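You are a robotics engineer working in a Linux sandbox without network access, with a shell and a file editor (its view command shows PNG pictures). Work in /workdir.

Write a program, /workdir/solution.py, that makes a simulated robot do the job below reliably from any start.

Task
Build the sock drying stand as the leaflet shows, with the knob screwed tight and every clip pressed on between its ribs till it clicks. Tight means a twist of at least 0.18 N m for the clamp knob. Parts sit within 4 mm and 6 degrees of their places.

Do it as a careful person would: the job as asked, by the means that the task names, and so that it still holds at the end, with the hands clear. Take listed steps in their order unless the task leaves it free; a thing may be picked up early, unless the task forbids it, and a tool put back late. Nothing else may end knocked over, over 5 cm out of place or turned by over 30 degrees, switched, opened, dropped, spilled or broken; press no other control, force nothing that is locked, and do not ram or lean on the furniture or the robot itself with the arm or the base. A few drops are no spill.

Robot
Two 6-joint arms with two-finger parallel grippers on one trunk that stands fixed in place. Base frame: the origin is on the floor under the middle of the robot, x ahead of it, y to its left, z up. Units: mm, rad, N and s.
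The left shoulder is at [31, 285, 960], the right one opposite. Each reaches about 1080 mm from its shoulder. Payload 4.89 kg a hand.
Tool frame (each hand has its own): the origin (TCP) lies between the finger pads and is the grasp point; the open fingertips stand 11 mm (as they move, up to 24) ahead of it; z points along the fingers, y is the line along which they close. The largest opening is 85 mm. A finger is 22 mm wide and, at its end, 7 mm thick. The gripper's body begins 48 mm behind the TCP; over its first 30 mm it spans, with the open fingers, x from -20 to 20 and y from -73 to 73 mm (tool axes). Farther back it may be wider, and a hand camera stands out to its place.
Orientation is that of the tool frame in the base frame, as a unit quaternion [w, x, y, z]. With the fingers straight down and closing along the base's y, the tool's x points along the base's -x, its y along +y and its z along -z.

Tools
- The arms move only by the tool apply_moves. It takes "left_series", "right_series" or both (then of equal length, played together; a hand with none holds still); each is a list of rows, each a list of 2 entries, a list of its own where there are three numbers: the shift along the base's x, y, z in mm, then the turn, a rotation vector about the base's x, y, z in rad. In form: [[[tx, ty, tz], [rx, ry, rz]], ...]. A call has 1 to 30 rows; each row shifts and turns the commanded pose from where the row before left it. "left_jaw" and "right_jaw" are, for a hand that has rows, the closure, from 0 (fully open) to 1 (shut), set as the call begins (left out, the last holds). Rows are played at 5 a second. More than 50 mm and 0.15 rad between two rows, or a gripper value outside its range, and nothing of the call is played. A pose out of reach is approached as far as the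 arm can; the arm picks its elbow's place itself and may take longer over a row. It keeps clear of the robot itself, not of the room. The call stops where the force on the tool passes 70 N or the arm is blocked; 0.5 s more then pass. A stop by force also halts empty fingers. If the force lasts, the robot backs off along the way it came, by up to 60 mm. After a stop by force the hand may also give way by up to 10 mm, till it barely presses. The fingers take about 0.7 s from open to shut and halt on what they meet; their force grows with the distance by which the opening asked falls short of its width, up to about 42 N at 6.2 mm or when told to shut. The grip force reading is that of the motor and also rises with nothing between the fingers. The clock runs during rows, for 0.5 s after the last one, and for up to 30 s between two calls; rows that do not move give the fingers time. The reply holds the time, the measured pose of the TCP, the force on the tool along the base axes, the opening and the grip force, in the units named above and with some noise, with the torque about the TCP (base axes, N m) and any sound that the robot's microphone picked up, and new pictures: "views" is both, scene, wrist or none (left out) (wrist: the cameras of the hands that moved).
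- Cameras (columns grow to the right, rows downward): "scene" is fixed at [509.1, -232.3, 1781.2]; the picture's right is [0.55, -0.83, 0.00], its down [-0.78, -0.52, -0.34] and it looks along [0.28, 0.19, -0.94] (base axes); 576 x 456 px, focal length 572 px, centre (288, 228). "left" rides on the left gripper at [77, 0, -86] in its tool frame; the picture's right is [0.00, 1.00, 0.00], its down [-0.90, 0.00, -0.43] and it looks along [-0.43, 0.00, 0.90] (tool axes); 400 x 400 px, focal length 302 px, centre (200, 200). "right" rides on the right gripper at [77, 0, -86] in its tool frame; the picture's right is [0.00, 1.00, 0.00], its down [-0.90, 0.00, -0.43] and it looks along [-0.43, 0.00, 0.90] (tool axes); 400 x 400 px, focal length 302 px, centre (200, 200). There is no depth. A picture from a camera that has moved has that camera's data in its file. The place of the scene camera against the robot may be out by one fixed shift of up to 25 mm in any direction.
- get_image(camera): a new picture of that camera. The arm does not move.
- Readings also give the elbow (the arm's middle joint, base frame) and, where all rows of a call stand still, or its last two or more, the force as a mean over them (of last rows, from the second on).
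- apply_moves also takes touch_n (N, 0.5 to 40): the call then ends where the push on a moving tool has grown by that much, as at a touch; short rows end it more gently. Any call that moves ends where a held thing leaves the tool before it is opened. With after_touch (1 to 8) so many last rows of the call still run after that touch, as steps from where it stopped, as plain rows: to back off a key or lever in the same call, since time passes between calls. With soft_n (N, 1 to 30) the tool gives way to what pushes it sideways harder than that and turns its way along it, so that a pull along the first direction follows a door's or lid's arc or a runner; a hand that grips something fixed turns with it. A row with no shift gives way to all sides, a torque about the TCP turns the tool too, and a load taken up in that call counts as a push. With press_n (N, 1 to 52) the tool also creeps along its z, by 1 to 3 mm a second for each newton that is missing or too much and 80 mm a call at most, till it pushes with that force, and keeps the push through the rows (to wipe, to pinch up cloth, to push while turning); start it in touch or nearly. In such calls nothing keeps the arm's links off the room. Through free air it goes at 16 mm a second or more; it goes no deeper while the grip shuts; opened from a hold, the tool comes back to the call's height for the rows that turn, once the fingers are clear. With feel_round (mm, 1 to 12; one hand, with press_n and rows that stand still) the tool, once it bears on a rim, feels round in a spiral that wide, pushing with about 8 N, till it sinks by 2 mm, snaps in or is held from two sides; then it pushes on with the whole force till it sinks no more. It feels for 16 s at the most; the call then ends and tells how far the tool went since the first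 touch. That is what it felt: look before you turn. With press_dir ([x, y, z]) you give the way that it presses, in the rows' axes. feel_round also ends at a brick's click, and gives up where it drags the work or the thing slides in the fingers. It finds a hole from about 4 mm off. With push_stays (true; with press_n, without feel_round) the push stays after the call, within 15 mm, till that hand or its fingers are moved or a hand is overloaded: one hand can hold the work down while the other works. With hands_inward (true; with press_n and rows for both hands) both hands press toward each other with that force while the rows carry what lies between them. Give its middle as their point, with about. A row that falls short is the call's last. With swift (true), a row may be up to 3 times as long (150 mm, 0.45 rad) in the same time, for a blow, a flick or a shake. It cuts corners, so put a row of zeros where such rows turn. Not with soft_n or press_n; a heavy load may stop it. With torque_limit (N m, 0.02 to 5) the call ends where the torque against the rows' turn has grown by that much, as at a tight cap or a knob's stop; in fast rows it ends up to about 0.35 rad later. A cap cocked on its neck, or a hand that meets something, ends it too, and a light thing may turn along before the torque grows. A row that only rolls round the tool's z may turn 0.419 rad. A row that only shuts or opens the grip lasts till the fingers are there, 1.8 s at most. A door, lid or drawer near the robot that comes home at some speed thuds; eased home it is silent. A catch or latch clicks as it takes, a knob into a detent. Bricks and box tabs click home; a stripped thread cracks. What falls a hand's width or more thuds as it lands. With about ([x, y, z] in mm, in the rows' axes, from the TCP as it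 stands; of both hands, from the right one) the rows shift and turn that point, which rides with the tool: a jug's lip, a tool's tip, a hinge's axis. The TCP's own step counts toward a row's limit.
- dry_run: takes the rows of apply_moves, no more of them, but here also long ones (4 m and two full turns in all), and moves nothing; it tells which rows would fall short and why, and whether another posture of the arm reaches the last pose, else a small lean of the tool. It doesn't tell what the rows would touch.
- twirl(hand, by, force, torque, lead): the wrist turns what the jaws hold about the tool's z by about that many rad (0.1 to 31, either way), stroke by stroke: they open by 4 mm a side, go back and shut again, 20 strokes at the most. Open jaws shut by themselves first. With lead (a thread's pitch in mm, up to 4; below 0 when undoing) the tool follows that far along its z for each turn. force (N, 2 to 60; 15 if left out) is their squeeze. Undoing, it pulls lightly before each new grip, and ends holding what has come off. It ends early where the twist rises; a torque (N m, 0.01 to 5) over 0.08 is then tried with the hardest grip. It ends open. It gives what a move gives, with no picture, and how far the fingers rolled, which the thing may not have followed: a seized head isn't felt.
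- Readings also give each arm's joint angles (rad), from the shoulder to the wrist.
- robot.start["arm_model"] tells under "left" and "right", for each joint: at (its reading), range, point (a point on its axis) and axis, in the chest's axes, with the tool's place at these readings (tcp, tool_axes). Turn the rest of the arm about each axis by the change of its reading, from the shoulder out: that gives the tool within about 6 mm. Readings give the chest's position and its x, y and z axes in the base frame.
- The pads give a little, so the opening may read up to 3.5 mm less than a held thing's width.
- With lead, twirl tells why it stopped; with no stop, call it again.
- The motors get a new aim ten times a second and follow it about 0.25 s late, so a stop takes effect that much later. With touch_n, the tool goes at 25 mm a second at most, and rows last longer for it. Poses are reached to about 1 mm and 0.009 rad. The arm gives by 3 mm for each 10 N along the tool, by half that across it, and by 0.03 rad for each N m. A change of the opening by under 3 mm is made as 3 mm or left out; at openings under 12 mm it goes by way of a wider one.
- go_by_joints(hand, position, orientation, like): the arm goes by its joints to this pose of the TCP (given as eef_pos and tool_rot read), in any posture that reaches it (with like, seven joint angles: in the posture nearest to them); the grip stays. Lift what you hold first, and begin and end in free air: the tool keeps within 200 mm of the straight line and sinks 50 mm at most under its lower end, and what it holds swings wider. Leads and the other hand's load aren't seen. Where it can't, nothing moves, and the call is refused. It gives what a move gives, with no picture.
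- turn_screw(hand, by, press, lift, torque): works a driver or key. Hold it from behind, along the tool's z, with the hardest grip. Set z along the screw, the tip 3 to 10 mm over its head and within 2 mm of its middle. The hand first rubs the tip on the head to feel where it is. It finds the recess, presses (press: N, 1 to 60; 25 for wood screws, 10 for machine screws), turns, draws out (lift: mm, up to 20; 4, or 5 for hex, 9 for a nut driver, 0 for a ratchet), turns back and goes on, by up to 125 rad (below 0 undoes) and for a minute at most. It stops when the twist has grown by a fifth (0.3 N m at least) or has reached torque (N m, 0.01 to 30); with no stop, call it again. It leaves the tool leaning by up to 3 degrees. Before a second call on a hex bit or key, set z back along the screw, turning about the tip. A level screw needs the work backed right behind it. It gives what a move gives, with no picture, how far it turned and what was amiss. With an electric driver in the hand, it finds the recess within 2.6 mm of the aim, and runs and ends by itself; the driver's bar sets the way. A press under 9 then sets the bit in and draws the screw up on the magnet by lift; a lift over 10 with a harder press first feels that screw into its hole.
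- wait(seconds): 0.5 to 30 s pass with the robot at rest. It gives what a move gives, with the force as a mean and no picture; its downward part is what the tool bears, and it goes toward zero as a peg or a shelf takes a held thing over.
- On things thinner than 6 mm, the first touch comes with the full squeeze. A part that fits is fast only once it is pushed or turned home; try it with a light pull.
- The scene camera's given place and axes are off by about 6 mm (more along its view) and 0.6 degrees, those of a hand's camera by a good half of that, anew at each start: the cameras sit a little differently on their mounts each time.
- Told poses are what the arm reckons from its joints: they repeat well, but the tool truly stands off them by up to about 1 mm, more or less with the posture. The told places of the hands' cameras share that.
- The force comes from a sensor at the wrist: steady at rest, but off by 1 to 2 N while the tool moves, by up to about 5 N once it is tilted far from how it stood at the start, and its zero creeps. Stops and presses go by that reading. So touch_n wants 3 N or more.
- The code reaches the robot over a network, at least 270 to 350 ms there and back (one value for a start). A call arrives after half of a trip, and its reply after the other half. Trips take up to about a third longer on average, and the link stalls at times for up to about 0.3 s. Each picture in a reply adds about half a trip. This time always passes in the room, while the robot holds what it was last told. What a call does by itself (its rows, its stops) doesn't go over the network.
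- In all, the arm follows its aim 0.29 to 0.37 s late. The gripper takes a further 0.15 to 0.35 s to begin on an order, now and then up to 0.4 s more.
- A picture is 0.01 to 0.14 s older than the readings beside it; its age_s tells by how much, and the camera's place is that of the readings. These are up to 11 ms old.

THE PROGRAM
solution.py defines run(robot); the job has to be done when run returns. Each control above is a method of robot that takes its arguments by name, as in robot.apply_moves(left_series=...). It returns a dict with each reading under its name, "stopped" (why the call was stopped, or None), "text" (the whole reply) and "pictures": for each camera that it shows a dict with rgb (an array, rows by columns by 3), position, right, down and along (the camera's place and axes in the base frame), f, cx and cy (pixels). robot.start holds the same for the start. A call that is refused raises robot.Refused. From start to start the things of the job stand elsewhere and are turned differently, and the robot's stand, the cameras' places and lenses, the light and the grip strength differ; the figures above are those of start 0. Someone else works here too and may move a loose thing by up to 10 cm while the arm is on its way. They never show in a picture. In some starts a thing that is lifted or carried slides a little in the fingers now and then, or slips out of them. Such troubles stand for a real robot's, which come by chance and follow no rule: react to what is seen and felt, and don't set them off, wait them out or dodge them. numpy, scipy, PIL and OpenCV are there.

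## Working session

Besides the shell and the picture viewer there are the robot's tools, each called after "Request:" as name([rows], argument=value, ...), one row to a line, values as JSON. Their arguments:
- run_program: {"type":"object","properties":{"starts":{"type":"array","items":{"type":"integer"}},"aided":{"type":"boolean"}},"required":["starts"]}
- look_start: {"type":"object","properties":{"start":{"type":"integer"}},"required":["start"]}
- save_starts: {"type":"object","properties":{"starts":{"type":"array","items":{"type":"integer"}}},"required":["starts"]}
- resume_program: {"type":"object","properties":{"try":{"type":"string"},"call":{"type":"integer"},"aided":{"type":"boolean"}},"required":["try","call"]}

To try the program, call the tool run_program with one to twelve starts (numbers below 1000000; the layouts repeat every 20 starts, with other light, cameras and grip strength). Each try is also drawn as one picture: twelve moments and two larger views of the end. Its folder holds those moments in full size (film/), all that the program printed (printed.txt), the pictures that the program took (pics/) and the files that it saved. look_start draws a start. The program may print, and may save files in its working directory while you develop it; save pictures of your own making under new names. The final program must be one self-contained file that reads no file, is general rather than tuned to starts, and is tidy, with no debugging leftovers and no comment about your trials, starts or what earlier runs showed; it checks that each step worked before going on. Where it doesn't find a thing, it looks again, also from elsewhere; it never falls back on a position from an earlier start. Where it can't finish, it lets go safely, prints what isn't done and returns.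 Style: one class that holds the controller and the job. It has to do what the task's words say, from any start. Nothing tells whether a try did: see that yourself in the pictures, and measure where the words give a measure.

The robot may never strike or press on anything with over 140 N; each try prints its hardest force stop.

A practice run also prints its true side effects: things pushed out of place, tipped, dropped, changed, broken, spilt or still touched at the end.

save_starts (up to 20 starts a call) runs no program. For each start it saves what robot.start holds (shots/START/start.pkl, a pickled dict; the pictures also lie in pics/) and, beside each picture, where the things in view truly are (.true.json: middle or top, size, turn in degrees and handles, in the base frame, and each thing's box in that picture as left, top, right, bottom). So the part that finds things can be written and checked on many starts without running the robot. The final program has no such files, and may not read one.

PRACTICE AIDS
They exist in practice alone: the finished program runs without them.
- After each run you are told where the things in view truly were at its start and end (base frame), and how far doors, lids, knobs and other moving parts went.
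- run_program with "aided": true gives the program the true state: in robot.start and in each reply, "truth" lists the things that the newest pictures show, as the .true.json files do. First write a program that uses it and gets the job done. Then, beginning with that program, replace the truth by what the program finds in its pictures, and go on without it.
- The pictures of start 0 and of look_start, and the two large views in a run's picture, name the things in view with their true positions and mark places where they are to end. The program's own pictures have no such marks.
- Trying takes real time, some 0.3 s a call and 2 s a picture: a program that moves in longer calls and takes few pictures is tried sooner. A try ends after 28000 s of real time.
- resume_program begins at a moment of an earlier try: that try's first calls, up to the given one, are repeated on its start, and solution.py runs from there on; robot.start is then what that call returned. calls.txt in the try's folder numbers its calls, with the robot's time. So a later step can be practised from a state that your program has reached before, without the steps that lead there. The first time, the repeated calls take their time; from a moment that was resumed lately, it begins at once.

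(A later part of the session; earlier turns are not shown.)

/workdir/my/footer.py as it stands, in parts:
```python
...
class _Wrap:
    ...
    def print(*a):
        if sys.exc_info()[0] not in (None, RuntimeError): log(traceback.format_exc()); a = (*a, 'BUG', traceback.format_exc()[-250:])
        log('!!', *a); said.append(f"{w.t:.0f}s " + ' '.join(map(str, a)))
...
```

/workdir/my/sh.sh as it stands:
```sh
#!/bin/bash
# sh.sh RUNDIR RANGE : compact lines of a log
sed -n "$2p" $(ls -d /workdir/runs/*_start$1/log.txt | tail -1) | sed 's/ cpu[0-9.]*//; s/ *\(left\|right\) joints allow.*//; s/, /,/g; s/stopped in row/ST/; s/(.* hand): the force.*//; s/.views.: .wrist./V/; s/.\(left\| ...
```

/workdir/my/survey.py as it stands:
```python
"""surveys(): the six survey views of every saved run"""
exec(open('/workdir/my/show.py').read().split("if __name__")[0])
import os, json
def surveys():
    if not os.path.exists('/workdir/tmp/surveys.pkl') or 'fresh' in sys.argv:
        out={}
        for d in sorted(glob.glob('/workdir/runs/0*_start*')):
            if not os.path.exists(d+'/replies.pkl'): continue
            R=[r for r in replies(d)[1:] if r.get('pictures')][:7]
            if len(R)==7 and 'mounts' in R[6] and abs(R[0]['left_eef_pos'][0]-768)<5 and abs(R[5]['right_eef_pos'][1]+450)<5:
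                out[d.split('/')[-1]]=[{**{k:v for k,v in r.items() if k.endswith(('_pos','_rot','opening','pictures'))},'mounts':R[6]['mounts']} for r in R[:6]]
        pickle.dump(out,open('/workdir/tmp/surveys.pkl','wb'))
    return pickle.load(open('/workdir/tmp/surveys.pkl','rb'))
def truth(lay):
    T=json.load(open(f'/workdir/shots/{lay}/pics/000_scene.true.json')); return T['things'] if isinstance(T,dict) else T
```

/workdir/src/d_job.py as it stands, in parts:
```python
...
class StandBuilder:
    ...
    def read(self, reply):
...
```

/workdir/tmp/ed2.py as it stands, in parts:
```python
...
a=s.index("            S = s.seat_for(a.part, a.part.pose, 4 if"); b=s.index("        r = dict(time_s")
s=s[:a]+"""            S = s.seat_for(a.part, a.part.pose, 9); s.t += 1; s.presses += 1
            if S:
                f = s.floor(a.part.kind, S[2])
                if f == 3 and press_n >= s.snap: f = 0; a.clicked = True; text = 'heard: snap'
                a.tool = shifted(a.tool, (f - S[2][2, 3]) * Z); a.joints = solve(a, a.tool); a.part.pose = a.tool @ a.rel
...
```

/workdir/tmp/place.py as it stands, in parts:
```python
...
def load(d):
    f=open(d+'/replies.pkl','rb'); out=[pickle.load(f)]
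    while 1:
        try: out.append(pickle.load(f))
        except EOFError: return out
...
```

```bash
cd /workdir; export OPENBLAS_NUM_THREADS=1; cat > tmp/r1.py <<'EOF'
import pickle,numpy as np,glob,collections,sys
O=[]
for f in sorted(glob.glob('tmp/ref_*.pkl')): O+=pickle.load(open(f,'rb'))
print(len(O))
def feats(o):
    log=np.log(o['rgb'].astype(np.float32)+4)
    return log[...,0]-log[...,1],log[...,2]-log[...,1],log.mean(2)
N=2000/25
def old(o):
    red,blue,light=feats(o); on=o['on']
    table=np.array([0.2,-0.26,5.0])
    brown=(red>0.03)&(blue<-0.05)&(blue>-0.6)&(light>4.2)
    brown&=on|((brown&on).sum()<N)
    for _ in range(2):
        if brown.sum()>N: table=np.array([np.median(v[brown]) for v in (red,blue,light)])
        brown&=(red>table[0]-0.08)&(blue<table[1]+0.09)
    return table
def true(o):
    f=o['free']
    if f.sum()<150 or not o['known']: return None
    return np.array([np.median(v[f]) for v in feats(o)])
if __name__=='__main__':
    by=collections.defaultdict(list)
    for o in O:
        t=true(o)
        if t is not None: by[(o['d'],o['h'])].append((t,old(o),o['n']))
    rows=[]
    for k,v in by.items():
        T=np.array([x[0] for x in v]);E=np.array([x[1] for x in v])
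        rows.append((np.median(T,0)[0],k,len(v),np.median(T,0),np.percentile(T[:,0],5),np.percentile(T[:,0]-T[:,1],5),(np.abs(E-T)[:,:2].max(1)>0.05).mean()))
    rows.sort(key=lambda r:r[0])
    for r in rows[:16]+rows[-5:]: print(r[1],r[2],r[3].round(2),'p5 red %.2f warm %.2f bad %.2f'%r[4:])
    print('by warmth')
    rows.sort(key=lambda r:r[3][0]-r[3][1])
    for r in rows[:10]: print(r[1],r[2],r[3].round(2),'p5 red %.2f warm %.2f bad %.2f'%r[4:])
    print('by blue')
    rows.sort(key=lambda r:-r[3][1])
    for r in rows[:10]+rows[-3:]: print(r[1],r[2],r[3].round(2),'p5 red %.2f warm %.2f bad %.2f'%r[4:])
    print('by bad')
    rows.sort(key=lambda r:-r[6])
    for r in rows[:12]: print(r[1],r[2],r[3].round(2),'p5 red %.2f warm %.2f bad %.2f'%r[4:])
    print(len(rows))
EOF
python tmp/r1.py
```

```text
6767
('023_start422', 'right') 31 [ 0.01 -0.13  5.05] p5 red 0.00 warm 0.13 bad 0.19
('017_start327', 'left') 78 [ 0.07 -0.16  5.12] p5 red 0.06 warm 0.21 bad 0.00
('010_start112', 'left') 43 [ 0.07 -0.1   5.24] p5 red 0.07 warm 0.16 bad 0.00
('010_start112', 'right') 34 [ 0.09 -0.09  5.3 ] p5 red 0.08 warm 0.16 bad 0.00
('018_start348', 'left') 39 [ 0.11 -0.2   4.92] p5 red 0.05 warm 0.19 bad 0.00
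('010_start109', 'left') 48 [ 0.12 -0.18  5.02] p5 red 0.11 warm 0.28 bad 0.00
('017_start323', 'right') 72 [ 0.13 -0.2   5.07] p5 red 0.12 warm 0.29 bad 0.00
('023_start418', 'left') 25 [ 0.13 -0.19  4.89] p5 red 0.12 warm 0.30 bad 0.00
('021_start361', 'left') 32 [ 0.13 -0.2   5.07] p5 red 0.10 warm 0.28 bad 0.00
('017_start324', 'left') 28 [ 0.13 -0.21  5.08] p5 red 0.10 warm 0.29 bad 0.00
('017_start320', 'left') 15 [ 0.14 -0.18  5.07] p5 red 0.12 warm 0.28 bad 0.00
('023_start422', 'left') 47 [ 0.14 -0.2   5.17] p5 red 0.13 warm 0.32 bad 0.00
('010_start109', 'right') 59 [ 0.14 -0.19  5.12] p5 red 0.13 warm 0.30 bad 0.00
('017_start323', 'left') 40 [ 0.14 -0.21  5.06] p5 red 0.13 warm 0.31 bad 0.00
('016_start303', 'left') 19 [ 0.14 -0.2   4.99] p5 red 0.13 warm 0.33 bad 0.00
('018_start346', 'left') 101 [ 0.14 -0.21  5.21] p5 red 0.12 warm 0.30 bad 0.00
('016_start311', 'left') 24 [ 0.27 -0.27  4.92] p5 red 0.25 warm 0.50 bad 0.00
('016_start310', 'right') 42 [ 0.27 -0.27  4.92] p5 red 0.25 warm 0.50 bad 0.00
('016_start304', 'right') 58 [ 0.28 -0.29  4.73] p5 red 0.25 warm 0.50 bad 0.00
('023_start419', 'right') 49 [ 0.29 -0.33  4.79] p5 red 0.28 warm 0.60 bad 0.00
('016_start311', 'right') 49 [ 0.31 -0.28  4.98] p5 red 0.27 warm 0.53 bad 0.00
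by warmth
('023_start422', 'right') 31 [ 0.01 -0.13  5.05] p5 red 0.00 warm 0.13 bad 0.19
('010_start112', 'left') 43 [ 0.07 -0.1   5.24] p5 red 0.07 warm 0.16 bad 0.00
('010_start112', 'right') 34 [ 0.09 -0.09  5.3 ] p5 red 0.08 warm 0.16 bad 0.00
('017_start327', 'left') 78 [ 0.07 -0.16  5.12] p5 red 0.06 warm 0.21 bad 0.00
('010_start109', 'left') 48 [ 0.12 -0.18  5.02] p5 red 0.11 warm 0.28 bad 0.00
('017_start320', 'right') 35 [ 0.16 -0.14  5.1 ] p5 red 0.15 warm 0.28 bad 0.00
('010_start110', 'left') 45 [ 0.15 -0.16  5.18] p5 red 0.13 warm 0.26 bad 0.00
('018_start348', 'left') 39 [ 0.11 -0.2   4.92] p5 red 0.05 warm 0.19 bad 0.00
('021_start355', 'left') 16 [ 0.16 -0.16  5.09] p5 red 0.14 warm 0.28 bad 0.00
('023_start418', 'left') 25 [ 0.13 -0.19  4.89] p5 red 0.12 warm 0.30 bad 0.00
by blue
('010_start112', 'right') 34 [ 0.09 -0.09  5.3 ] p5 red 0.08 warm 0.16 bad 0.00
('010_start112', 'left') 43 [ 0.07 -0.1   5.24] p5 red 0.07 warm 0.16 bad 0.00
('023_start422', 'right') 31 [ 0.01 -0.13  5.05] p5 red 0.00 warm 0.13 bad 0.19
('017_start320', 'right') 35 [ 0.16 -0.14  5.1 ] p5 red 0.15 warm 0.28 bad 0.00
('021_start355', 'left') 16 [ 0.16 -0.16  5.09] p5 red 0.14 warm 0.28 bad 0.00
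('017_start327', 'left') 78 [ 0.07 -0.16  5.12] p5 red 0.06 warm 0.21 bad 0.00
('010_start110', 'left') 45 [ 0.15 -0.16  5.18] p5 red 0.13 warm 0.26 bad 0.00
('023_start421', 'left') 22 [ 0.16 -0.16  5.16] p5 red 0.13 warm 0.26 bad 0.00
('018_start340', 'left') 49 [ 0.18 -0.17  4.97] p5 red 0.17 warm 0.32 bad 0.00
('016_start315', 'left') 73 [ 0.16 -0.17  5.06] p5 red 0.15 warm 0.29 bad 0.00
('016_start301', 'left') 20 [ 0.22 -0.33  4.95] p5 red 0.17 warm 0.45 bad 0.00
('023_start419', 'right') 49 [ 0.29 -0.33  4.79] p5 red 0.28 warm 0.60 bad 0.00
('018_start350', 'right') 104 [ 0.26 -0.33  4.86] p5 red 0.24 warm 0.53 bad 0.00
by bad
('023_start422', 'right') 31 [ 0.01 -0.13  5.05] p5 red 0.00 warm 0.13 bad 0.19
('017_start333', 'left') 41 [ 0.21 -0.25  5.09] p5 red 0.18 warm 0.37 bad 0.07
('018_start349', 'left') 85 [ 0.25 -0.29  4.97] p5 red 0.22 warm 0.48 bad 0.01
('010_start112', 'right') 34 [ 0.09 -0.09  5.3 ] p5 red 0.08 warm 0.16 bad 0.00
('010_start112', 'left') 43 [ 0.07 -0.1   5.24] p5 red 0.07 warm 0.16 bad 0.00
('017_start320', 'right') 35 [ 0.16 -0.14  5.1 ] p5 red 0.15 warm 0.28 bad 0.00
('021_start355', 'left') 16 [ 0.16 -0.16  5.09] p5 red 0.14 warm 0.28 bad 0.00
('017_start327', 'left') 78 [ 0.07 -0.16  5.12] p5 red 0.06 warm 0.21 bad 0.00
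('010_start110', 'left') 45 [ 0.15 -0.16  5.18] p5 red 0.13 warm 0.26 bad 0.00
('023_start421', 'left') 22 [ 0.16 -0.16  5.16] p5 red 0.13 warm 0.26 bad 0.00
('018_start340', 'left') 49 [ 0.18 -0.17  4.97] p5 red 0.17 warm 0.32 bad 0.00
('016_start315', 'left') 73 [ 0.16 -0.17  5.06] p5 red 0.15 warm 0.29 bad 0.00
144
```

```bash
cd /workdir; export OPENBLAS_NUM_THREADS=1; cat > tmp/r2.py <<'EOF'
exec(open('tmp/r1.py').read().split("if __name__")[0])
def it(brown,on,red,blue,light):
    table=np.array([0.2,-0.26,5.0])
    brown&=on|((brown&on).sum()<N)
    for _ in range(2):
        if brown.sum()>N: table=np.array([np.median(v[brown]) for v in (red,blue,light)])
        brown&=(red>table[0]-0.08)&(blue<table[1]+0.09)
    return table
def v_old(on,red,blue,light): return it((red>0.03)&(blue<-0.05)&(blue>-0.6)&(light>4.2),on,red,blue,light)
def v_w(on,red,blue,light): return it((red-blue>0.08)&(blue>-0.6)&(light>4.2),on,red,blue,light)
def v_p(on,red,blue,light,p=90,m=0.15):
    table=np.array([0.2,-0.26,5.0])
    brown=(blue>-0.6)&(light>4.2)
    brown&=on|((brown&on).sum()<N)
    if brown.sum()>N:
        brown&=red-blue>np.percentile((red-blue)[brown],p)-m
        table=np.array([np.median(v[brown]) for v in (red,blue,light)])
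    return table
def v_p2(on,red,blue,light): return v_p(on,red,blue,light,80,0.12)
def v_p3(on,red,blue,light): return v_p(on,red,blue,light,90,0.2)
def v_pm(on,red,blue,light):
    brown=(blue>-0.6)&(light>4.2)
    if (brown&on).sum()<N: return v_w(on,red,blue,light)
    return it(brown&(red-blue>min(0.08,np.percentile((red-blue)[brown&on],90)-0.1)),on,red,blue,light)
V=dict(old=v_old,w=v_w,p=v_p,p2=v_p2,p3=v_p3,pm=v_pm)
K=[(o,true(o)) for o in O]; K=[k for k in K if k[1] is not None]
print(len(K))
for dr,db in ((0,0),(-0.1,0.1),(-0.15,0),(0,0.15),(0.1,-0.1)):
    bad={k:[] for k in V}
    for o,t in K[::1 if dr==db==0 else 3]:
        red,blue,light=feats(o); red=red+dr; blue=blue+db; t=t+(dr,db,0)
        for k,f in V.items():
            e=f(o['on'],red,blue,light)-t
            if np.abs(e[:2]).max()>0.05 or abs(e[2])>0.2: bad[k].append((o['d'],o['n'],e.round(2)))
    print(dr,db,{k:len(v) for k,v in bad.items()})
    if dr==db==0:
        for k in V: print(k,[(a[-3:],b,list(map(float,c))) for a,b,c in bad[k][:8]])
EOF
python tmp/r2.py | cut -c1-600
```

```text
6767
6282
0 0 {'old': 14, 'w': 7, 'p': 64, 'p2': 41, 'p3': 22, 'pm': 7}
old [('333', 16, [0.06, -0.09, -0.15]), ('333', 20, [0.03, -0.06, 0.02]), ('333', 21, [0.18, -0.22, 0.17]), ('349', 66, [0.05, -0.05, -0.0]), ('360', 101, [-0.01, -0.01, 0.31]), ('417', 52, [-0.02, -0.02, 0.28]), ('422', 60, [0.03, -0.01, -0.2]), ('422', 77, [0.03, -0.01, -0.2])]
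w [('333', 16, [0.06, -0.09, -0.15]), ('333', 20, [0.03, -0.06, 0.02]), ('333', 21, [0.18, -0.22, 0.17]), ('349', 66, [0.05, -0.05, -0.0]), ('350', 38, [-0.17, 0.21, -0.04]), ('360', 101, [-0.01, -0.01, 0.31]), ('417', 52, [-0.02, -0.02, 0.28])]
p [('102', 47, [0.03, -0.07, -0.14]), ('103', 40, [0.04, -0.06, -0.14]), ('103', 49, [0.05, -0.08, -0.2]), ('103', 66, [0.06, -0.06, -0.21]), ('103', 88, [0.06, -0.07, -0.23]), ('103', 153, [0.06, -0.06, -0.24]), ('112', 97, [0.09, -0.26, -0.34]), ('117', 88, [0.05, -0.13, -0.17])]
p2 [('102', 47, [0.03, -0.07, -0.14]), ('103', 40, [0.04, -0.06, -0.14]), ('103', 49, [0.05, -0.08, -0.21]), ('103', 66, [0.06, -0.06, -0.21]), ('103', 88, [0.06, -0.06, -0.21]), ('103', 153, [0.07, -0.06, -0.25]), ('117', 97, [0.02, -0.06, -0.05]), ('301', 45, [0.03, -0.06, -0.17])]
p3 [('103', 49, [0.02, -0.07, -0.04]), ('112', 97, [0.09, -0.25, -0.31]), ('117', 97, [0.02, -0.07, -0.05]), ('301', 45, [0.02, -0.05, -0.1]), ('308', 78, [0.04, -0.07, -0.14]), ('333', 16, [0.06, -0.09, -0.16]), ('333', 20, [0.03, -0.06, 0.02]), ('333', 21, [0.18, -0.22, 0.17])]
pm [('333', 16, [0.06, -0.09, -0.15]), ('333', 20, [0.03, -0.06, 0.02]), ('333', 21, [0.18, -0.22, 0.17]), ('349', 66, [0.05, -0.05, -0.0]), ('350', 38, [-0.17, 0.21, -0.04]), ('360', 101, [-0.01, -0.01, 0.31]), ('417', 52, [-0.02, -0.02, 0.28])]
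-0.1 0.1 {'old': 80, 'w': 60, 'p': 15, 'p2': 10, 'p3': 4, 'pm': 4}
-0.15 0 {'old': 330, 'w': 27, 'p': 15, 'p2': 10, 'p3': 4, 'pm': 2}
0 0.15 {'old': 173, 'w': 28, 'p': 15, 'p2': 10, 'p3': 4, 'pm': 2}
0.1 -0.1 {'old': 3, 'w': 3, 'p': 11, 'p2': 9, 'p3': 3, 'pm': 3}
```

```bash
cd /workdir; export OPENBLAS_NUM_THREADS=1; cat > tmp/r3.py <<'EOF'
exec(open('tmp/r2.py').read().split("V=dict")[0])
def mk(p,fn):
    def f(on,red,blue,light):
        table=np.array([0.2,-0.26,5.0])
        brown=(blue>-0.6)&(light>4.2)
        brown&=on|((brown&on).sum()<N)
        if brown.sum()>N:
            brown&=red-blue>fn(np.percentile((red-blue)[brown],p))
        for _ in range(2):
            if brown.sum()>N: table=np.array([np.median(v[brown]) for v in (red,blue,light)])
            brown&=(red>table[0]-0.08)&(blue<table[1]+0.09)
        return table
    return f
V=dict(a=mk(90,lambda w:w-0.25),b=mk(90,lambda w:0.5*w-0.05),c=mk(85,lambda w:0.5*w-0.05),d=mk(90,lambda w:0.4*w-0.03),e=mk(90,lambda w:w-0.3))
K=[(o,true(o)) for o in O]; K=[k for k in K if k[1] is not None]
for dr,db in ((0,0),(-0.1,0.1),(-0.15,0),(0,0.15),(0.1,-0.1)):
    bad={k:[] for k in V}
    for o,t in K[::1 if dr==db==0 else 3]:
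        red,blue,light=feats(o); red=red+dr; blue=blue+db; t=t+(dr,db,0)
        for k,f in V.items():
            e=f(o['on'],red,blue,light)-t
            if np.abs(e[:2]).max()>0.05 or abs(e[2])>0.2: bad[k].append((o['d'],o['n'],e.round(2)))
    print(dr,db,{k:len(v) for k,v in bad.items()})
    if dr==db==0:
        for k in V: print(k,[(a[-3:],b,list(map(float,c))) for a,b,c in bad[k][:12]])
# views without enough true table: compare with the camera's usual table colour
by=collections.defaultdict(list)
for o,t in K: by[o['d'],o['h']].append(t)
V['old']=v_old;V['pm']=v_pm
bad={k:[] for k in V}; n=0
for o in O:
    if true(o) is None and (o['d'],o['h']) in by:
        n+=1; t=np.median(by[o['d'],o['h']],0)
        for k,f in V.items():
            e=f(o['on'],*feats(o))-t
            if np.abs(e[:2]).max()>0.07: bad[k].append((o['d'],o['n'],e.round(2)))
print(n)
for k in V: print(k,len(bad[k]),[(a[-3:],b,list(map(float,c))) for a,b,c in bad[k][:8]])
EOF
python tmp/r3.py | cut -c1-700
```

```text
6767
0 0 {'a': 9, 'b': 9, 'c': 8, 'd': 8, 'e': 8}
a [('333', 16, [0.06, -0.09, -0.16]), ('333', 20, [0.03, -0.06, 0.02]), ('333', 21, [0.18, -0.22, 0.17]), ('346', 344, [0.18, -0.35, -0.73]), ('346', 378, [0.18, -0.35, -0.76]), ('349', 66, [0.05, -0.05, -0.0]), ('352', 84, [0.04, -0.06, -0.09]), ('360', 101, [-0.01, -0.01, 0.31]), ('417', 52, [-0.02, -0.02, 0.29])]
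b [('112', 97, [0.16, -0.19, -0.31]), ('333', 16, [0.06, -0.09, -0.16]), ('333', 20, [0.03, -0.06, 0.02]), ('333', 21, [0.18, -0.22, 0.17]), ('346', 344, [0.18, -0.35, -0.73]), ('346', 378, [0.18, -0.35, -0.75]), ('349', 66, [0.05, -0.05, -0.0]), ('360', 101, [-0.01, -0.01, 0.31]), ('417', 52, [-0.02, -0.02, 0.28])]
c [('333', 16, [0.06, -0.09, -0.16]), ('333', 20, [0.03, -0.06, 0.02]), ('333', 21, [0.18, -0.22, 0.17]), ('346', 344, [0.18, -0.35, -0.73]), ('346', 378, [0.18, -0.35, -0.75]), ('349', 66, [0.05, -0.05, -0.0]), ('360', 101, [-0.01, -0.01, 0.31]), ('417', 52, [-0.02, -0.02, 0.28])]
d [('333', 16, [0.06, -0.09, -0.16]), ('333', 20, [0.03, -0.06, 0.02]), ('333', 21, [0.18, -0.22, 0.17]), ('346', 344, [0.18, -0.35, -0.73]), ('346', 378, [0.18, -0.35, -0.75]), ('349', 66, [0.05, -0.05, -0.0]), ('360', 101, [-0.01, -0.01, 0.31]), ('417', 52, [-0.02, -0.02, 0.28])]
e [('333', 16, [0.06, -0.09, -0.16]), ('333', 20, [0.03, -0.06, 0.02]), ('333', 21, [0.18, -0.22, 0.17]), ('346', 344, [0.18, -0.35, -0.73]), ('346', 378, [0.18, -0.35, -0.76]), ('349', 66, [0.05, -0.05, -0.0]), ('360', 101, [-0.01, -0.01, 0.31]), ('417', 52, [-0.02, -0.02, 0.28])]
-0.1 0.1 {'a': 2, 'b': 4, 'c': 3, 'd': 4, 'e': 2}
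-0.15 0 {'a': 2, 'b': 3, 'c': 3, 'd': 3, 'e': 2}
0 0.15 {'a': 2, 'b': 3, 'c': 3, 'd': 3, 'e': 2}
0.1 -0.1 {'a': 2, 'b': 0, 'c': 0, 'd': 0, 'e': 2}
485
a 11 [('106', 213, [0.009999999776482582, -0.07000000029802322, -0.05999999865889549]), ('300', 285, [0.03999999910593033, -0.07999999821186066, -0.1599999964237213]), ('300', 291, [0.029999999329447746, -0.07999999821186066, -0.17000000178813934]), ('323', 152, [-0.14000000059604645, 0.1599999964237213, 0.23999999463558197]), ('323', 157, [-0.12999999523162842, 0.1599999964237213, 0.1899999976158142]), ('346', 434, [-0.10000000149011612, 0.12999999523162842, -0.7599999904632568]), ('346', 440, [-0.10000000149011612, 0.12999999523162842, -0.699999988079071]), ('347', 160, [-0.20000000298023224, 0.20999999344348907, 0.5])]
b 12 [('300', 285, [0.03999999910593033, -0.07999999821186066, -0.1599999964237213]), ('300', 291, [0.029999999329447746, -0.07999999821186066, -0.17000000178813934]), ('323', 152, [-0.12999999523162842, 0.15000000596046448, 0.20999999344348907]), ('323', 157, [-0.12999999523162842, 0.15000000596046448, 0.15000000596046448]), ('326', 331, [-0.10999999940395355, 0.1599999964237213, -0.6200000047683716]), ('326', 337, [-0.10999999940395355, 0.1599999964237213, -0.5899999737739563]), ('346', 434, [-0.10999999940395355, 0.12999999523162842, -0.7599999904632568]), ('346', 440, [-0.10000000149011612, 0.12999999523162842, -0.699999988079071])]
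c 13 [('300', 285, [0.03999999910593033, -0.07999999821186066, -0.1599999964237213]), ('300', 291, [0.029999999329447746, -0.07999999821186066, -0.17000000178813934]), ('323', 152, [-0.12999999523162842, 0.15000000596046448, 0.20999999344348907]), ('323', 157, [-0.12999999523162842, 0.15000000596046448, 0.1599999964237213]), ('326', 331, [-0.10999999940395355, 0.1599999964237213, -0.6200000047683716]), ('326', 337, [-0.10999999940395355, 0.1599999964237213, -0.5899999737739563]), ('343', 231, [-0.10000000149011612, 0.15000000596046448, -0.46000000834465027]), ('346', 434, [-0.10999999940395355, 0.12999999523162842, -0.7699999809265137])]
d 13 [('300', 285, [0.03999999910593033, -0.07999999821186066, -0.1599999964237213]), ('300', 291, [0.029999999329447746, -0.07999999821186066, -0.17000000178813934]), ('323', 152, [-0.12999999523162842, 0.15000000596046448, 0.20000000298023224]), ('323', 157, [-0.12999999523162842, 0.15000000596046448, 0.15000000596046448]), ('326', 331, [-0.10999999940395355, 0.1599999964237213, -0.6200000047683716]), ('326', 337, [-0.10999999940395355, 0.1599999964237213, -0.5899999737739563]), ('343', 231, [-0.11999999731779099, 0.17000000178813934, -0.5299999713897705]), ('346', 434, [-0.10999999940395355, 0.12999999523162842, -0.7699999809265137])]
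e 14 [('106', 213, [0.0, -0.07000000029802322, -0.05999999865889549]), ('300', 285, [0.03999999910593033, -0.07999999821186066, -0.1599999964237213]), ('300', 291, [0.029999999329447746, -0.07999999821186066, -0.17000000178813934]), ('322', 156, [-0.10000000149011612, 0.07999999821186066, 0.10999999940395355]), ('323', 152, [-0.14000000059604645, 0.1599999964237213, 0.23999999463558197]), ('323', 157, [-0.12999999523162842, 0.1599999964237213, 0.1899999976158142]), ('326', 331, [-0.10999999940395355, 0.1599999964237213, -0.6200000047683716]), ('326', 337, [-0.10999999940395355, 0.1599999964237213, -0.5899999737739563])]
old 11 [('300', 285, [0.03999999910593033, -0.07999999821186066, -0.15000000596046448]), ('300', 291, [0.029999999329447746, -0.07999999821186066, -0.17000000178813934]), ('326', 331, [-0.10999999940395355, 0.1599999964237213, -0.5799999833106995]), ('326', 337, [-0.10999999940395355, 0.1599999964237213, -0.5]), ('343', 231, [-0.11999999731779099, 0.18000000715255737, -0.5299999713897705]), ('346', 434, [-0.10999999940395355, 0.12999999523162842, -0.7699999809265137]), ('346', 440, [-0.10999999940395355, 0.12999999523162842, -0.699999988079071]), ('347', 160, [-0.1599999964237213, 0.12999999523162842, 0.07000000029802322])]
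pm 13 [('300', 285, [0.03999999910593033, -0.07999999821186066, -0.15000000596046448]), ('300', 291, [0.029999999329447746, -0.07999999821186066, -0.17000000178813934]), ('322', 156, [-0.07999999821186066, 0.05999999865889549, 0.07999999821186066]), ('323', 152, [-0.10999999940395355, 0.10000000149011612, -0.05000000074505806]), ('323', 157, [-0.10000000149011612, 0.10000000149011612, -0.12999999523162842]), ('326', 331, [-0.10999999940395355, 0.1599999964237213, -0.5799999833106995]), ('326', 337, [-0.10999999940395355, 0.1599999964237213, -0.49000000953674316]), ('343', 231, [-0.11999999731779099, 0.18000000715255737, -0.5299999713897705])]
```

```bash
cd /workdir; export OPENBLAS_NUM_THREADS=1; cat > tmp/r4.py <<'EOF'
exec(open('tmp/r2.py').read().split("V=dict")[0])
by=collections.defaultdict(list)
for o in O: by[o['d'],o['h']].append(o)
def first(on,red,blue,light):
    return np.array([np.median(v[on&(light>4.2)]) for v in (red,blue,light)])
def later(prior,on,red,blue,light,m=0.1):
    brown=(np.abs(red-prior[0])<m)&(np.abs(blue-prior[1])<1.2*m)&(light>4.2)
    brown&=on|((brown&on).sum()<N)
    return np.array([np.median(v[brown]) for v in (red,blue,light)]) if brown.sum()>N else prior
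dev=[];bad=[];bad2=[];fe=[];few=0
for k,v in by.items():
    v.sort(key=lambda o:o['n'])
    T=np.array([t for t in map(true,v) if t is not None])
    if not len(T): continue
    usual=np.median(T,0); dev.append(T-usual)
    prior=first(v[0]['on'],*feats(v[0])); fe.append(prior-usual)
    for o in v:
        e=later(prior,o['on'],*feats(o)); t=true(o); few+=e is prior
        if t is not None:
            if np.abs((e-t)[:2]).max()>0.05 or abs((e-t)[2])>0.2: bad.append((k[0][-3:],o['n'],*[round(float(x),2) for x in e-t]))
        elif np.abs((e-usual)[:2]).max()>0.07 or abs((e-usual)[2])>0.35: bad2.append((k[0][-3:],o['n'],*[round(float(x),2) for x in e-usual]))
dev=np.vstack(dev); print('dev',np.percentile(dev,[0,0.5,5,95,99.5,100],axis=0).round(2).T)
print('first',np.percentile(fe,[0,5,50,95,100],axis=0).round(2).T)
print(len(bad),bad[:20]); print(len(bad2),bad2[:20],few)
EOF
python tmp/r4.py | cut -c1-900; grep -n "colour_maps\|make_view" my/*.py src/*.py tmp/h422*.py | cut -c1-200; grep -n "def make_arm" -A16 src/c_plan.py
```

```text
6767
dev [[-0.18 -0.05 -0.02  0.02  0.04  0.06]
 [-0.06 -0.04 -0.02  0.02  0.06  0.21]
 [-0.46 -0.25 -0.13  0.11  0.18  0.28]]
first [[-0.03 -0.02 -0.01  0.    0.01]
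 [-0.02 -0.    0.01  0.02  0.04]
 [-0.12 -0.07  0.01  0.09  0.13]]
4 [('333', 16, 0.06, -0.09, -0.15), ('333', 20, 0.03, -0.06, 0.02), ('333', 21, 0.18, -0.22, 0.17), ('349', 66, 0.05, -0.05, -0.0)]
3 [('323', 157, -0.02, 0.05, -0.43), ('347', 161, -0.08, 0.05, 0.16), ('417', 49, 0.04, -0.0, -0.35)] 0
my/colour.py:6:def view(n,h,st,mount=0*X): return make_view(st['pictures'][h],tool_of(st,h),85,mount)
my/cshow.py:8:        h=HANDS[a[-1]=='r']; st=pickle.load(open(f'/workdir/shots/{a[:-1]}/start.pkl','rb')); v=make_view(st['pictures'][h],tool_of(st,h),85,0*X)
my/dev.py:8:    h=sh['cam']; return make_view(sh['pic'],tool_of(sh['state'],h),sh['state'][h+'_opening'],np.array(mount,float))
my/lights.py:13:        v=make_view(st['pictures'][h],tool_of(st,h),85,0*X)
my/pix.py:11:        v=make_view(p,tool,r[h+'_opening'],r['mounts'][h]); th=[make_thing(k,a) for k,a,b in r['belief']]; good=[]
my/pix2.py:6:    c=C[i]; p=dict(c['p']); p['rgb']=cv2.imdecode(p['rgb'],1); v=make_view(p,c['tool'],c['opening'],c['mount'])
my/ref.py:5:colour_maps=lambda rgb,on: on
my/show.py:11:    return make_view(p,tool_of(r,h),r[h+'_opening'],r['mounts'][h])
my/stest.py:9:        out.append(make_view(p,tool_of(r,h),r[h+'_opening'],np.array(r['mounts'][h],float)))
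my/tb.py:35:    st=pickle.load(open(f"shots/{c['n']}/start.pkl",'rb')); v=make_view(st['pictures'][c['h']],tool_of(st,c['h']),85,c['mount'])
src/b_vision.py:53:def colour_maps(rgb, on_table):
src/b_vision.py:87:def make_view(picture, tool, opening, mount):
src/b_vision.py:96:    view.maps = colour_maps(rgb, silhouette(view, TABLE_MIDDLE, np.eye(4)) > 0)
src/d_job.py:140:        return make_view(self.reply["pictures"][arm.name], arm.tool, arm.opening, arm.mount) if look else None
15:def make_arm(start, hand):
16-    """An arm's data.  The left arm is worked out as the mirror image of the right one."""
17-    model = start["arm_model"][hand]
18-    limits = np.delete(model["range"], 2, 0) + (0.04, -0.04)
19-    limits[4] = 0.25, 2.8
20-    return Record(name=hand, base=np.add(start["chest position"], model["point"][0]), limits=limits,
21-                  mirror=np.array([1, -1 if hand == "left" else 1, 1]), mount=0 * X, part=None)
22-
23-
24-def dot(a, b):
25-    return (a * b).sum(-1)
26-
27-
28-def swung(angle, first, second):
29-    """The directions at these angles from a first axis towards a second one."""
30-    return np.cos(angle)[..., None] * first + np.sin(angle)[..., None] * second
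31-
```

```bash
cd /workdir; cat my/show.py | cut -c1-220; cat my/footer.py | cut -c1-220; cat my/stest.py | cut -c1-220; cat tmp/h422.py | cut -c1-220
```

```text
"""show.py folder n1 n2 ... : pictures of calls with the belief of the NEXT picture-less overlay"""
exec(open('/workdir/my/dev.py').read())
def replies(d):
    f=open(d+'/replies.pkl','rb'); out=[]
    try:
        while 1: out.append(pickle.load(f))
    except (EOFError,pickle.UnpicklingError): pass
    return out
def view_of(r):
    h,p=next(iter(r['pictures'].items())); p=dict(p); p['rgb']=cv2.imdecode(p['rgb'],1)
    return make_view(p,tool_of(r,h),r[h+'_opening'],r['mounts'][h])
def belief(r): return [make_thing(k,a) for k,a,b in r['belief']]
if __name__=='__main__' and len(sys.argv)>1:
    ims=[]; ov=True; sc=1.3
    for a in sys.argv[1:]:
        if a=='-n': ov=False
        elif a.startswith('x'): sc=float(a[1:])
        elif not a.isdigit():
            d=a if '/' in a else sorted(glob.glob(f'/workdir/runs/*_start{a[1:]}'))[-1]; R={r['n']:r for r in replies(d)[1:]}
        else:
            r=R[int(a)]; v=view_of(r); im=overlay(v,belief(r) if ov else [],sc); cv2.putText(im,d.split('/')[-1][-8:]+' #'+a,(4,14),0,.5,(0,255,0),1); ims.append(im)
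    cv2.imwrite('/workdir/tmp/a.png',grid(ims,min(len(ims),max(1,int(1650/(400*sc))))))


# ============================== development logger (not part of the final program)
import builtins, pickle, time, traceback, sys
import os
_LOG = None
TMAX = 2600
DROP = 0.0 if 'Mock' in globals() else 0.0
RESUME = None
import random
def log(*a):
    builtins.print(*a, file=_LOG, flush=True)
def _pz(at):
    return f"{at[:3,3].round(1).tolist()} hd{np.degrees(heading_of(at)):.1f} up{at[2,:3].round(2).tolist()}"
class _Wrap:
    def __init__(s, robot):
        s.r, s.start, s.Refused, s.n, s.replies, s.t = robot, robot.start, robot.Refused, 0, [], 0
        s.cpu = time.process_time(); s.pics = 0; s.truth = None; s.drops = 0; s.dice = random.Random(os.getcwd() + str(robot.start['left_eef_pos']))
    def __getattr__(s, name):
        def call(**k):
            cpu = time.process_time() - s.cpu
            if s.t > TMAX or os.path.exists('/workdir/STOP'): raise KeyboardInterrupt('dev stop')
            h = 'left' if 'left_series' in k else 'right'
            held = s.job.arms[h == 'right'].part
            rows = k.get(h + '_series', ())
            if (held and held.kind != 'foot' and len(rows) > 9 and not k.keys() & {'touch_n', 'press_n', 'torque_limit'}
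                    and s.drops < 7 and s.dice.random() < DROP * (1.5 if held.kind not in CLIPS else 1)):
                cut = s.dice.randrange(3, len(rows) - 3); s.drops += 1
                s.r.apply_moves(**{h + '_series': rows[:cut]})
                s.r.apply_moves(**{h + '_series': rows[cut:cut + 3], h + '_jaw': max(0.0, 1 - (s.job.arms[h == 'right'].opening + 12) / 85)})
                k = {h + '_series': [[[0, 0, 0], [0, 0, 0]]], h + '_jaw': 1.0}; log('** dropped on purpose')
            r = getattr(s.r, name)(**k); s.n += 1
            opts = {a: (round(b, 2) if isinstance(b, float) else b) for a, b in k.items() if 'series' not in a and b != 'none'}
            extra = [l for l in r['text'].split('\n') if l and not l.startswith(('left_', 'right_', 'chest', 'time_s', 'stopped'))]
            log(f"    #{s.n} t{r['time_s']:.1f} cpu{cpu:.1f} {h[0]} n{len(k.get(h+'_series',()))} {opts} p{r[h+'_eef_pos']} F{r[h+'_contact_force']} Tz{r[h+'_wrist_torque'][2]} o{r[h+'_opening']} g{r[h+'_grasp_force']} {
            s.t = r['time_s']
            keep = dict(r); keep['args'] = k; keep['n'] = s.n
            keep['pictures'] = {c: {**p, 'rgb': cv2.imencode('.png', np.asarray(p['rgb'], np.uint8))[1]} for c, p in (r.get('pictures') or {}).items()}
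            if r.get('pictures'):
                s.truth = r.get('truth')
                keep['belief'] = [(t.kind, t.pose.copy(), bool(t.base)) for t in s.job.things]
                keep['mounts'] = {a.name: a.mount for a in s.job.arms}
            pickle.dump(keep, s.file); s.file.flush()
            s.cpu = time.process_time()
            return r
        return call
    def versus(s, thing):
        T = s.truth
        T = T['things'] if isinstance(T, dict) else T
        name = dict(hub='hub', arm='stand arm').get(thing.kind, thing.kind)
        mid = middle_of(thing) if thing.kind != 'arm' else placed(thing.pose, (62, 0, -1.5))
        c = [t for t in T or [] if name in t['name']]
        if not c: return ''
        t = min(c, key=lambda t: norm(mid - t['centre']))
        return f"err{(mid - t['centre']).round(1).tolist()} yaw{np.degrees(np.arctan2(thing.pose[1,0], thing.pose[0,0])):.0f}/{t['yaw']} tilt{np.degrees(np.arccos(np.clip(thing.pose[2,2],-1,1))):.0f}/{t['tilt']}"
def _fmt(x):
    if isinstance(x, Record):
        if hasattr(x, 'kind'): return f"{x.kind}@{x.pose[:3,3].round().tolist()}"
        if hasattr(x, 'share'): return f"fit(n{x.count} s{x.share:.2f} w{x.weakest:.2f})"
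        if hasattr(x, 'mirror'): return x.name
        if hasattr(x, 'hook'): return f"{_fmt(x.part)} {x.arm.name} dir{(x.part.pose@x.hook.pose)[:3,2].round(2).tolist()} shift{x.shift.round().tolist()} n{len(x.hook.points)}"
        if hasattr(x, 'meeting'):
            tool = x.part.pose @ x.grasp.pose
            return (f"plan({_fmt(x.part)} up{x.part.pose[2,:3].round(1).tolist()} {x.arm.name} w{x.grasp.width} dir{tool[:3,2].round(2).tolist()} cost{x.cost:.1f}"
                    + (f" HANDOVER@{x.meeting[:3,3].round().tolist()}" if x.meeting is not None else '')
                    + (f" seat@{x.seat.pose[:3,3].round().tolist()})" if x.seat else f" SETDOWN@{_pz(x.spot)})"))
        return '.'
    if isinstance(x, np.ndarray): return _pz(x) if x.shape == (4, 4) else str(x.round().tolist())
    return str(x)[:40]
def _trace(name, before=True):
    inner = getattr(StandBuilder, name)
    def outer(self, *a, **k):
        if before: log(f"{name} {' '.join(_fmt(x) for x in a if not isinstance(x,(list,tuple)))}")
        r = inner(self, *a, **k)
        if not before:
            th = [x.part if hasattr(x, 'mirror') else x for x in a if isinstance(x, Record) and (hasattr(x, 'kind') or getattr(x, 'part', None))]
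            log(f"  {name} {' '.join(_fmt(x) for x in th)} -> {_fmt(r)} {self.robot.versus(th[0]) if th else ''}")
        return r
    setattr(StandBuilder, name, outer)
for _n in 'survey search carry_out hand_over set_down seat_part slide_foot tighten inspect put_away let_go take rake'.split():
    _trace(_n)
for _n in 'second_look refit see_held fit_seated restore push_home click_on stroke found_seated'.split():
    _trace(_n, False)
_fit = fit
_roll = StandBuilder.roll
def _roll_steps(self, arm, tool, by, step, **o):
    if by != -UNWIND: return _roll(self, arm, tool, by, step, **o)
    log('UNWIND'); goal = arm.mirror[1] * arm.joints[5]
    for k in range(4):
        goal += by / 4; _roll(self, arm, tool, goal - arm.mirror[1] * arm.joints[5], step, **o)
StandBuilder.roll = _roll_steps
def run(robot, folder='.'):
    global _LOG, print
    _LOG = open(folder + '/log.txt', 'w')
    w = _Wrap(robot); w.file = open(folder + '/replies.pkl', 'wb')
    pickle.dump({k: v for k, v in robot.start.items() if k != 'pictures'}, w.file)
    said = []
    def print(*a):
        if sys.exc_info()[0] not in (None, RuntimeError): log(traceback.format_exc()); a = (*a, 'BUG', traceback.format_exc()[-250:])
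        log('!!', *a); said.append(f"{w.t:.0f}s " + ' '.join(map(str, a)))
    w.job = job = StandBuilder(w)
    if RESUME and 'Mock' not in globals():
        f = open(f'/workdir/runs/{RESUME[0]}/replies.pkl', 'rb'); pickle.load(f)
        while (r := pickle.load(f))['n'] < RESUME[1] or 'belief' not in r: pass
        for k, a, b in r['belief']:
            t = make_thing(k, a); t.base = b or None; job.things.append(t)
        for t in job.things:
            if t.base: t.base = min(job.of_kind(SEATS[t.kind].base), key=lambda b: distance_to(b, [middle_of(t)])[0])
        job.foot = job.of_kind('foot')[0]; job.site = job.foot.pose.copy(); job.area = np.array([630, -430.]), np.array([1070, 550.])
        job.squared, job.tight = True, bool(job.built('knob'))
        for a in job.arms: a.mount = r['mounts'][a.name]
    try:
        job.build()
    except BaseException:
        log(traceback.format_exc()); said.append('CRASH ' + traceback.format_exc()[-300:])
    log('END', w.t, 'site', job.site is not None and _pz(job.site))
    for t in job.things: log('  ', t.kind, _pz(t.pose), bool(t.base))
    builtins.print(f"{len(said)-1} setbacks; {w.drops} drops;", said[-1], 'calls', w.n, 'cpu', round(time.process_time()))
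    return job, said
"""stest.py [names]: the survey's finds on all saved surveys against the truth"""
exec(open('/workdir/my/survey.py').read())
from multiprocessing import Pool
S=surveys()
def views_of(R):
    out=[]
    for r in R:
        h,p=next(iter(r['pictures'].items())); p={**p,'rgb':cv2.imdecode(p['rgb'],1)}
        out.append(make_view(p,tool_of(r,h),r[h+'_opening'],np.array(r['mounts'][h],float)))
    return out
def one(name):
    t0=time.time(); views=views_of(S[name]); lay=int(name.split('start')[1])%20
    things=list(filter(None,[find_leaflet(views)]))
    for kind,count in COUNTS.items(): things+=find(views,kind,things,count)
    T=truth(lay); out=[]; worst=0
    for t in T:
        k=kind_of(t)
        if k not in COUNTS: continue
        c=[(apart(middle_of(x) if k!='arm' else placed(x.pose,(62,0,-1.5)),t['centre']),x) for x in things if x.kind==k]
        d,x=min(c,key=lambda p:p[0],default=(999,None))
        if d>8: out.append(f"MISS {k} {t['centre']} d{d:.0f}")
        else:
            worst=max(worst,d)
            if k in('arm','pole'):
                dy=(np.degrees(np.arctan2(x.pose[1,0],x.pose[0,0]))-t['yaw']+180)%360-180
                if k=='arm' and abs(dy)>15: out.append(f"YAW {k} {t['centre']} {dy:.0f}")
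    C=np.vstack([placed(x.pose,x.shape.corners) for x in things if x.kind in COUNTS])
    B=[placed(x.pose,x.shape.corners)[:,1].max().round() for x in things if x.kind=='batten']
    sh=min(x.share for x in things if x.kind in COUNTS)
    return f"{name} lay{lay} n{len(things)} area {C[:,:2].min(0).round()} {C[:,:2].max(0).round()} batten{B} worst{worst:.1f} minshare{sh:.2f} {time.time()-t0:.0f}s "+'; '.join(out)
if __name__=='__main__':
    names=[n for n in S if len(sys.argv)<2 or sys.argv[1]=='fresh' or any(n.endswith('start'+a) for a in sys.argv[1:])]
    with Pool(2) as p:
        for l in p.imap(one,names): print(l,flush=True)
import sys; sys.argv=sys.argv[:1]
exec(open('/workdir/my/show.py').read())
R={r['n']:r for r in replies('runs/023_start422')[1:]}
r=R[101]; v=view_of(r); B=belief(r)
tool=tool_of(r,'right'); prev=tool_of(R[100],'right')
part=min([t for t in B if t.kind=='arm'],key=lambda t:norm(middle_of(t)-prev[:3,3]))
g=inverse(part.pose)@prev
for n in (101,112):
    r=R[n]; v=view_of(r); tool=tool_of(r,'right'); part.pose=tool@inverse(g)
    pads=tool@pose((fingertip(12)-8)*Z); others=[v.gripper,*without(B,part)]
    def rep(name,res):
        p=res.motion@part.pose; d=inverse(part.pose)@p
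        print(n,name,f"n{res.count} s{res.share:.2f} w{res.weakest:.2f}",d[:3,3].round(1),np.degrees(turn_between(np.eye(4),d)).round(1))
    rep('grasped',fit(v,[part],others,AS_GRASPED,pads))
    for sp,st,nm in ((SLID,SLIDES,'slid'),(SWUNG,SWINGS,'swung')):
        for s in [np.eye(4)]+st: rep(nm+str(s[:3,3]),fit(v,[part],others,sp,pads,(12,7,4,2.5,2),s))
```

```bash
cd /workdir; cat my/score.py | cut -c1-220; cat my/sub.py; my/sh.sh 422 95,135 200 | head -60
```

```text
"""score.py RUN [find]: share of the fits of things that are truly there; with find, how find() does"""
exec(open('/workdir/my/show.py').read().split("if __name__")[0])
import collections, multiprocessing
def mid(t): return middle_of(t) if t.kind!='arm' else placed(t.pose,(62,0,-1.5))
C=[c for run in sys.argv[1].split(',') for c in pickle.load(open(f'tmp/cases{run}.pkl','rb'))]
def work(j):
    c=C[j]; r=c['r']; v=view_of(r); out=[]
    things=[make_thing(k,a) for k,a,b,t in c['good']]; fixed=[make_thing(k,a) for k,a in c['fixed'] if k=='leaflet' or not any(t.kind==k for t in things)]
    if 'find' in sys.argv:
        if r[next(iter(r['pictures']))+'_opening']<84 or j%2: return out
        for t in [g[3] for g in c['good']]+c['bad']:
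            k=kind_of(t); m=np.array(t['centre'])
            if k not in RESTS or t['foot_top_z'][0]>770 or k=='pole' and t['tilt']<45: continue
            px=project(v,m)
            if abs(px[0]-200)>110 or not 70<px[1]<230 or norm(v.eye-m)>450 or (k in('foot','batten') and r['n']<7): continue
            oth=[x for x in things if norm(mid(x)-m)>6]+[f for f in fixed if f.kind!=k]
            f=[x for x in find([v],k,oth,1,m) if norm(mid(x)-m)<60]
            ok=f and norm(mid(f[0])-m)<6 and abs(np.degrees(np.arccos(np.clip(f[0].pose[2,2],-1,1)))-t['tilt'])<6
            out.append((k,'ok' if ok else 'wrong' if f else 'none',c['start'],r['n'],t['centre'],t['tilt']))
        return out
    for th,(k,a,base,t) in zip(things,c['good']):
        m=middle_of(th)
        if norm(v.eye-m)>300 or np.abs(project(v,m)-v.centre).max()>140: continue
        res=fit(v,[th],[v.gripper]+without(things,th)+fixed,(2,2,1.5,.01,.01,.03))
        where='built' if base else 'held' if t['foot_top_z'][0]>775 else 'lying'
        if res.count>25: out.append((k+' '+where,res.share,res.weakest,c['start'],r['n'],res.count))
    return out
with multiprocessing.Pool(2) as p: O=[o for os_ in p.map(work,range(len(C)),8) for o in os_]
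G=collections.defaultdict(list)
for o in O: G[o[0]].append(o)
for k in sorted(G):
    if 'find' in sys.argv:
        print(k,collections.Counter(o[1] for o in G[k]),[f'{o[2]}#{o[3]}{o[1][0]}' for o in G[k] if o[1]!='ok'][:16])
    else:
        s=np.array([o[1] for o in G[k]]); w=np.array([o[2] for o in G[k]]); low=sorted(G[k],key=lambda o:o[1])[:6]
        print(f'{k:13s} n{len(s):4d} share p2 {np.percentile(s,2):.2f} p10 {np.percentile(s,10):.2f} med {np.median(s):.2f} fail {((s<.6)|(w<.3)).mean():.3f}',' '.join(f'{o[3]}#{o[4]}:{o[1]:.2f}' for o in low))
def sub(f,a,b,n=1):
    s=open(f).read(); assert s.count(a)>=1,(f,a); assert n==0 or s.count(a)==n,(s.count(a),a); open(f,'w').write(s.replace(a,b))
A,B,C,D=['/workdir/src/'+x for x in('a_geom.py','b_vision.py','c_plan.py','d_job.py')]
F,M='/workdir/my/footer.py','/workdir/my/mock.py'
    #55 t169.1 l n5 {V} p[702.5,-50.3,1029.3] F[-0.9,-0.2,-0.5] Tz-0.02 o30.0 g0.0
  refit pole@[715.0,2.0,752.0] -> fit(n440 s0.91 w0.88) err[0.1,0.6,-0.5] yaw-13/167.0 tilt2/1
  refit hub@[712.0,-4.0,930.0] -> fit(n436 s0.94 w0.94) err[-0.3,-1.1,-0.1] yaw77/77.0 tilt4/3
  refit arm@[707.0,-25.0,952.0] -> fit(n154 s0.97 w0.76) err[-0.8,-0.6,0.2] yaw-103/-103.0 tilt4/6
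  fit_seated arm@[707.0,-25.0,952.0] -> fit(n154 s1.00 w0.98) err[-0.8,-0.6,0.2] yaw-103/-103.0 tilt4/6
carry_out plan(arm@[749.0,478.0,746.0] up[0.0,1.0,0.0] left w14 dir[-0.0,-0.0,-1.0] cost0.1 HANDOVER@[678.0,299.0,961.0] seat@[716.0,12.0,955.0])
    #56 t173.5 l n15 {V,j0.62} p[780.9,404.0,839.1] F[-0.5,-0.4,0.0] Tz-0.01 o32.8 g0.1
  refit arm@[748.0,477.0,746.0] -> fit(n184 s0.92 w0.84) err[0.2,-0.2,0.0] yaw-62/-62.0 tilt90/90
take left arm@[748.0,477.0,746.0] .
    #57 t178.1 l n17 {T} p[780.8,402.9,767.0] F[-0.5,0.7,0.5] Tz0.0 o32.8 g0.1
    #58 t179.6 l n1 {j1.0} p[780.8,402.9,767.0] F[-0.7,0.6,0.5] Tz-0.01 o14.0 g41.6
hand_over left plan(arm@[748.0,477.0,746.0] up[0.0,1.0,0.0] left w14 dir[0.0,-0.0,-1.0] cost0.1 HANDOVER@[678.0,299.0,961.0] seat@[716.0,12.0,955.0]) [781.2,403.9,839.1] hd118.5 up[0.0,-0.0,-1.0]
    #59 t183.6 l n15 {V} p[758.0,308.8,980.9] F[1.3,2.3,-0.9] Tz-0.13 o14.0 g41.6
  see_held arm@[677.0,300.0,961.0] -> None err[0.2,0.8,-0.2] yaw-0/0.0 tilt45/45
    #60 t189.2 r n22 {V,j0.65} p[704.5,247.0,1013.7] F[0.7,0.3,-2.8] Tz0.07 o30.0 g0.1
  refit arm@[678.0,300.0,961.0] -> fit(n143 s0.99 w0.93) err[-0.1,0.4,-0.2] yaw-0/0.0 tilt45/45
take right arm@[678.0,300.0,961.0] .
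    #61 t192.9 r n12 {T} p[705.8,280.7,980.1] F[0.4,-0.2,-2.3] Tz0.04 o30.0 g0.1
    #62 t194.7 r n1 {j1.0} p[705.8,280.4,979.6] F[0.3,-0.9,-1.7] Tz0.05 o12.0 g41.5
    #63 t196.5 l n1 {j0.62} p[758.1,308.6,980.9] F[1.1,2.2,-0.8] Tz-0.11 o31.6 g0.1
    #64 t198.4 l n5 {V} p[757.6,343.0,1014.8] F[0.8,2.5,-0.9] Tz-0.08 o31.6 g0.0
    #65 t200.8 l n6 {} p[520.1,450.1,1050.2] F[0.5,-0.1,-0.1] Tz-0.01 o31.6 g0.1
seat_part right . None
    #66 t205.4 r n18 {V} p[724.0,46.7,1032.6] F[0.3,-0.6,-0.4] Tz0.0 o12.0 g41.9
  see_held arm@[717.0,21.0,1006.0] -> None err[0.4,1.1,-0.5] yaw77/77.0 tilt0/0
  refit pole@[715.0,2.0,752.0] -> fit(n324 s0.91 w0.83) err[0.4,1.5,-0.5] yaw-13/167.0 tilt2/1
  refit hub@[712.0,-3.0,930.0] -> fit(n323 s0.91 w0.83) err[0.3,0.5,-0.0] yaw77/77.0 tilt4/3
  refit arm@[708.0,-24.0,953.0] -> fit(n43 s0.34 w0.30) err[0.3,1.0,1.3] yaw-103/-103.0 tilt4/6
    #67 t207.4 r n4 {} p[722.4,40.6,1007.7] F[1.4,-0.4,-0.5] Tz0.02 o12.0 g41.7
    #68 t208.7 r n2 {T} p[723.2,39.8,1003.5] F[0.0,-0.7,-0.4] Tz0.0 o12.0 g42.2
    #69 t212.4 r n14 {T} p[723.8,41.0,981.1] F[0.0,-0.7,1.0] Tz-0.01 o12.0 g42.1 ST 14 
  push_home arm@[717.0,15.0,954.0] -> True err[0.2,-4.6,-52.0] yaw77/77.0 tilt0/0
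    #70 t213.9 r n1 {j0.65} p[723.7,41.1,981.1] F[0.1,-1.7,0.1] Tz-0.01 o29.7 g0.0
    #71 t215.9 r n5 {V} p[723.3,41.0,1028.8] F[1.0,0.0,-1.1] Tz-0.03 o29.7 g0.1
  refit pole@[715.0,0.0,752.0] -> fit(n439 s0.89 w0.78) err[0.8,0.9,-0.5] yaw-13/167.0 tilt0/0
  refit hub@[713.0,-0.0,930.0] -> fit(n441 s0.92 w0.86) err[0.2,0.5,0.0] yaw77/77.0 tilt1/0
  refit arm@[709.0,-20.0,954.0] -> fit(n53 s1.00 w1.00) err[0.3,0.4,0.7] yaw-103/-103.0 tilt2/3
  refit arm@[718.0,19.0,954.0] -> fit(n149 s0.90 w0.47) err[-0.6,1.3,0.2] yaw77/77.0 tilt2/3
  fit_seated arm@[718.0,19.0,954.0] -> fit(n146 s0.95 w0.92) err[-0.6,1.3,0.2] yaw77/77.0 tilt2/3
carry_out plan(arm@[736.0,269.0,746.0] up[0.0,1.0,0.0] left w14 dir[0.0,-0.0,-1.0] cost0.8 HANDOVER@[678.0,299.0,961.0] seat@[733.0,-5.0,954.0])
    #72 t220.3 r n15 {} p[520.2,-450.2,1050.2] F[0.6,-0.1,-0.8] Tz0.0 o29.7 g0.0
```

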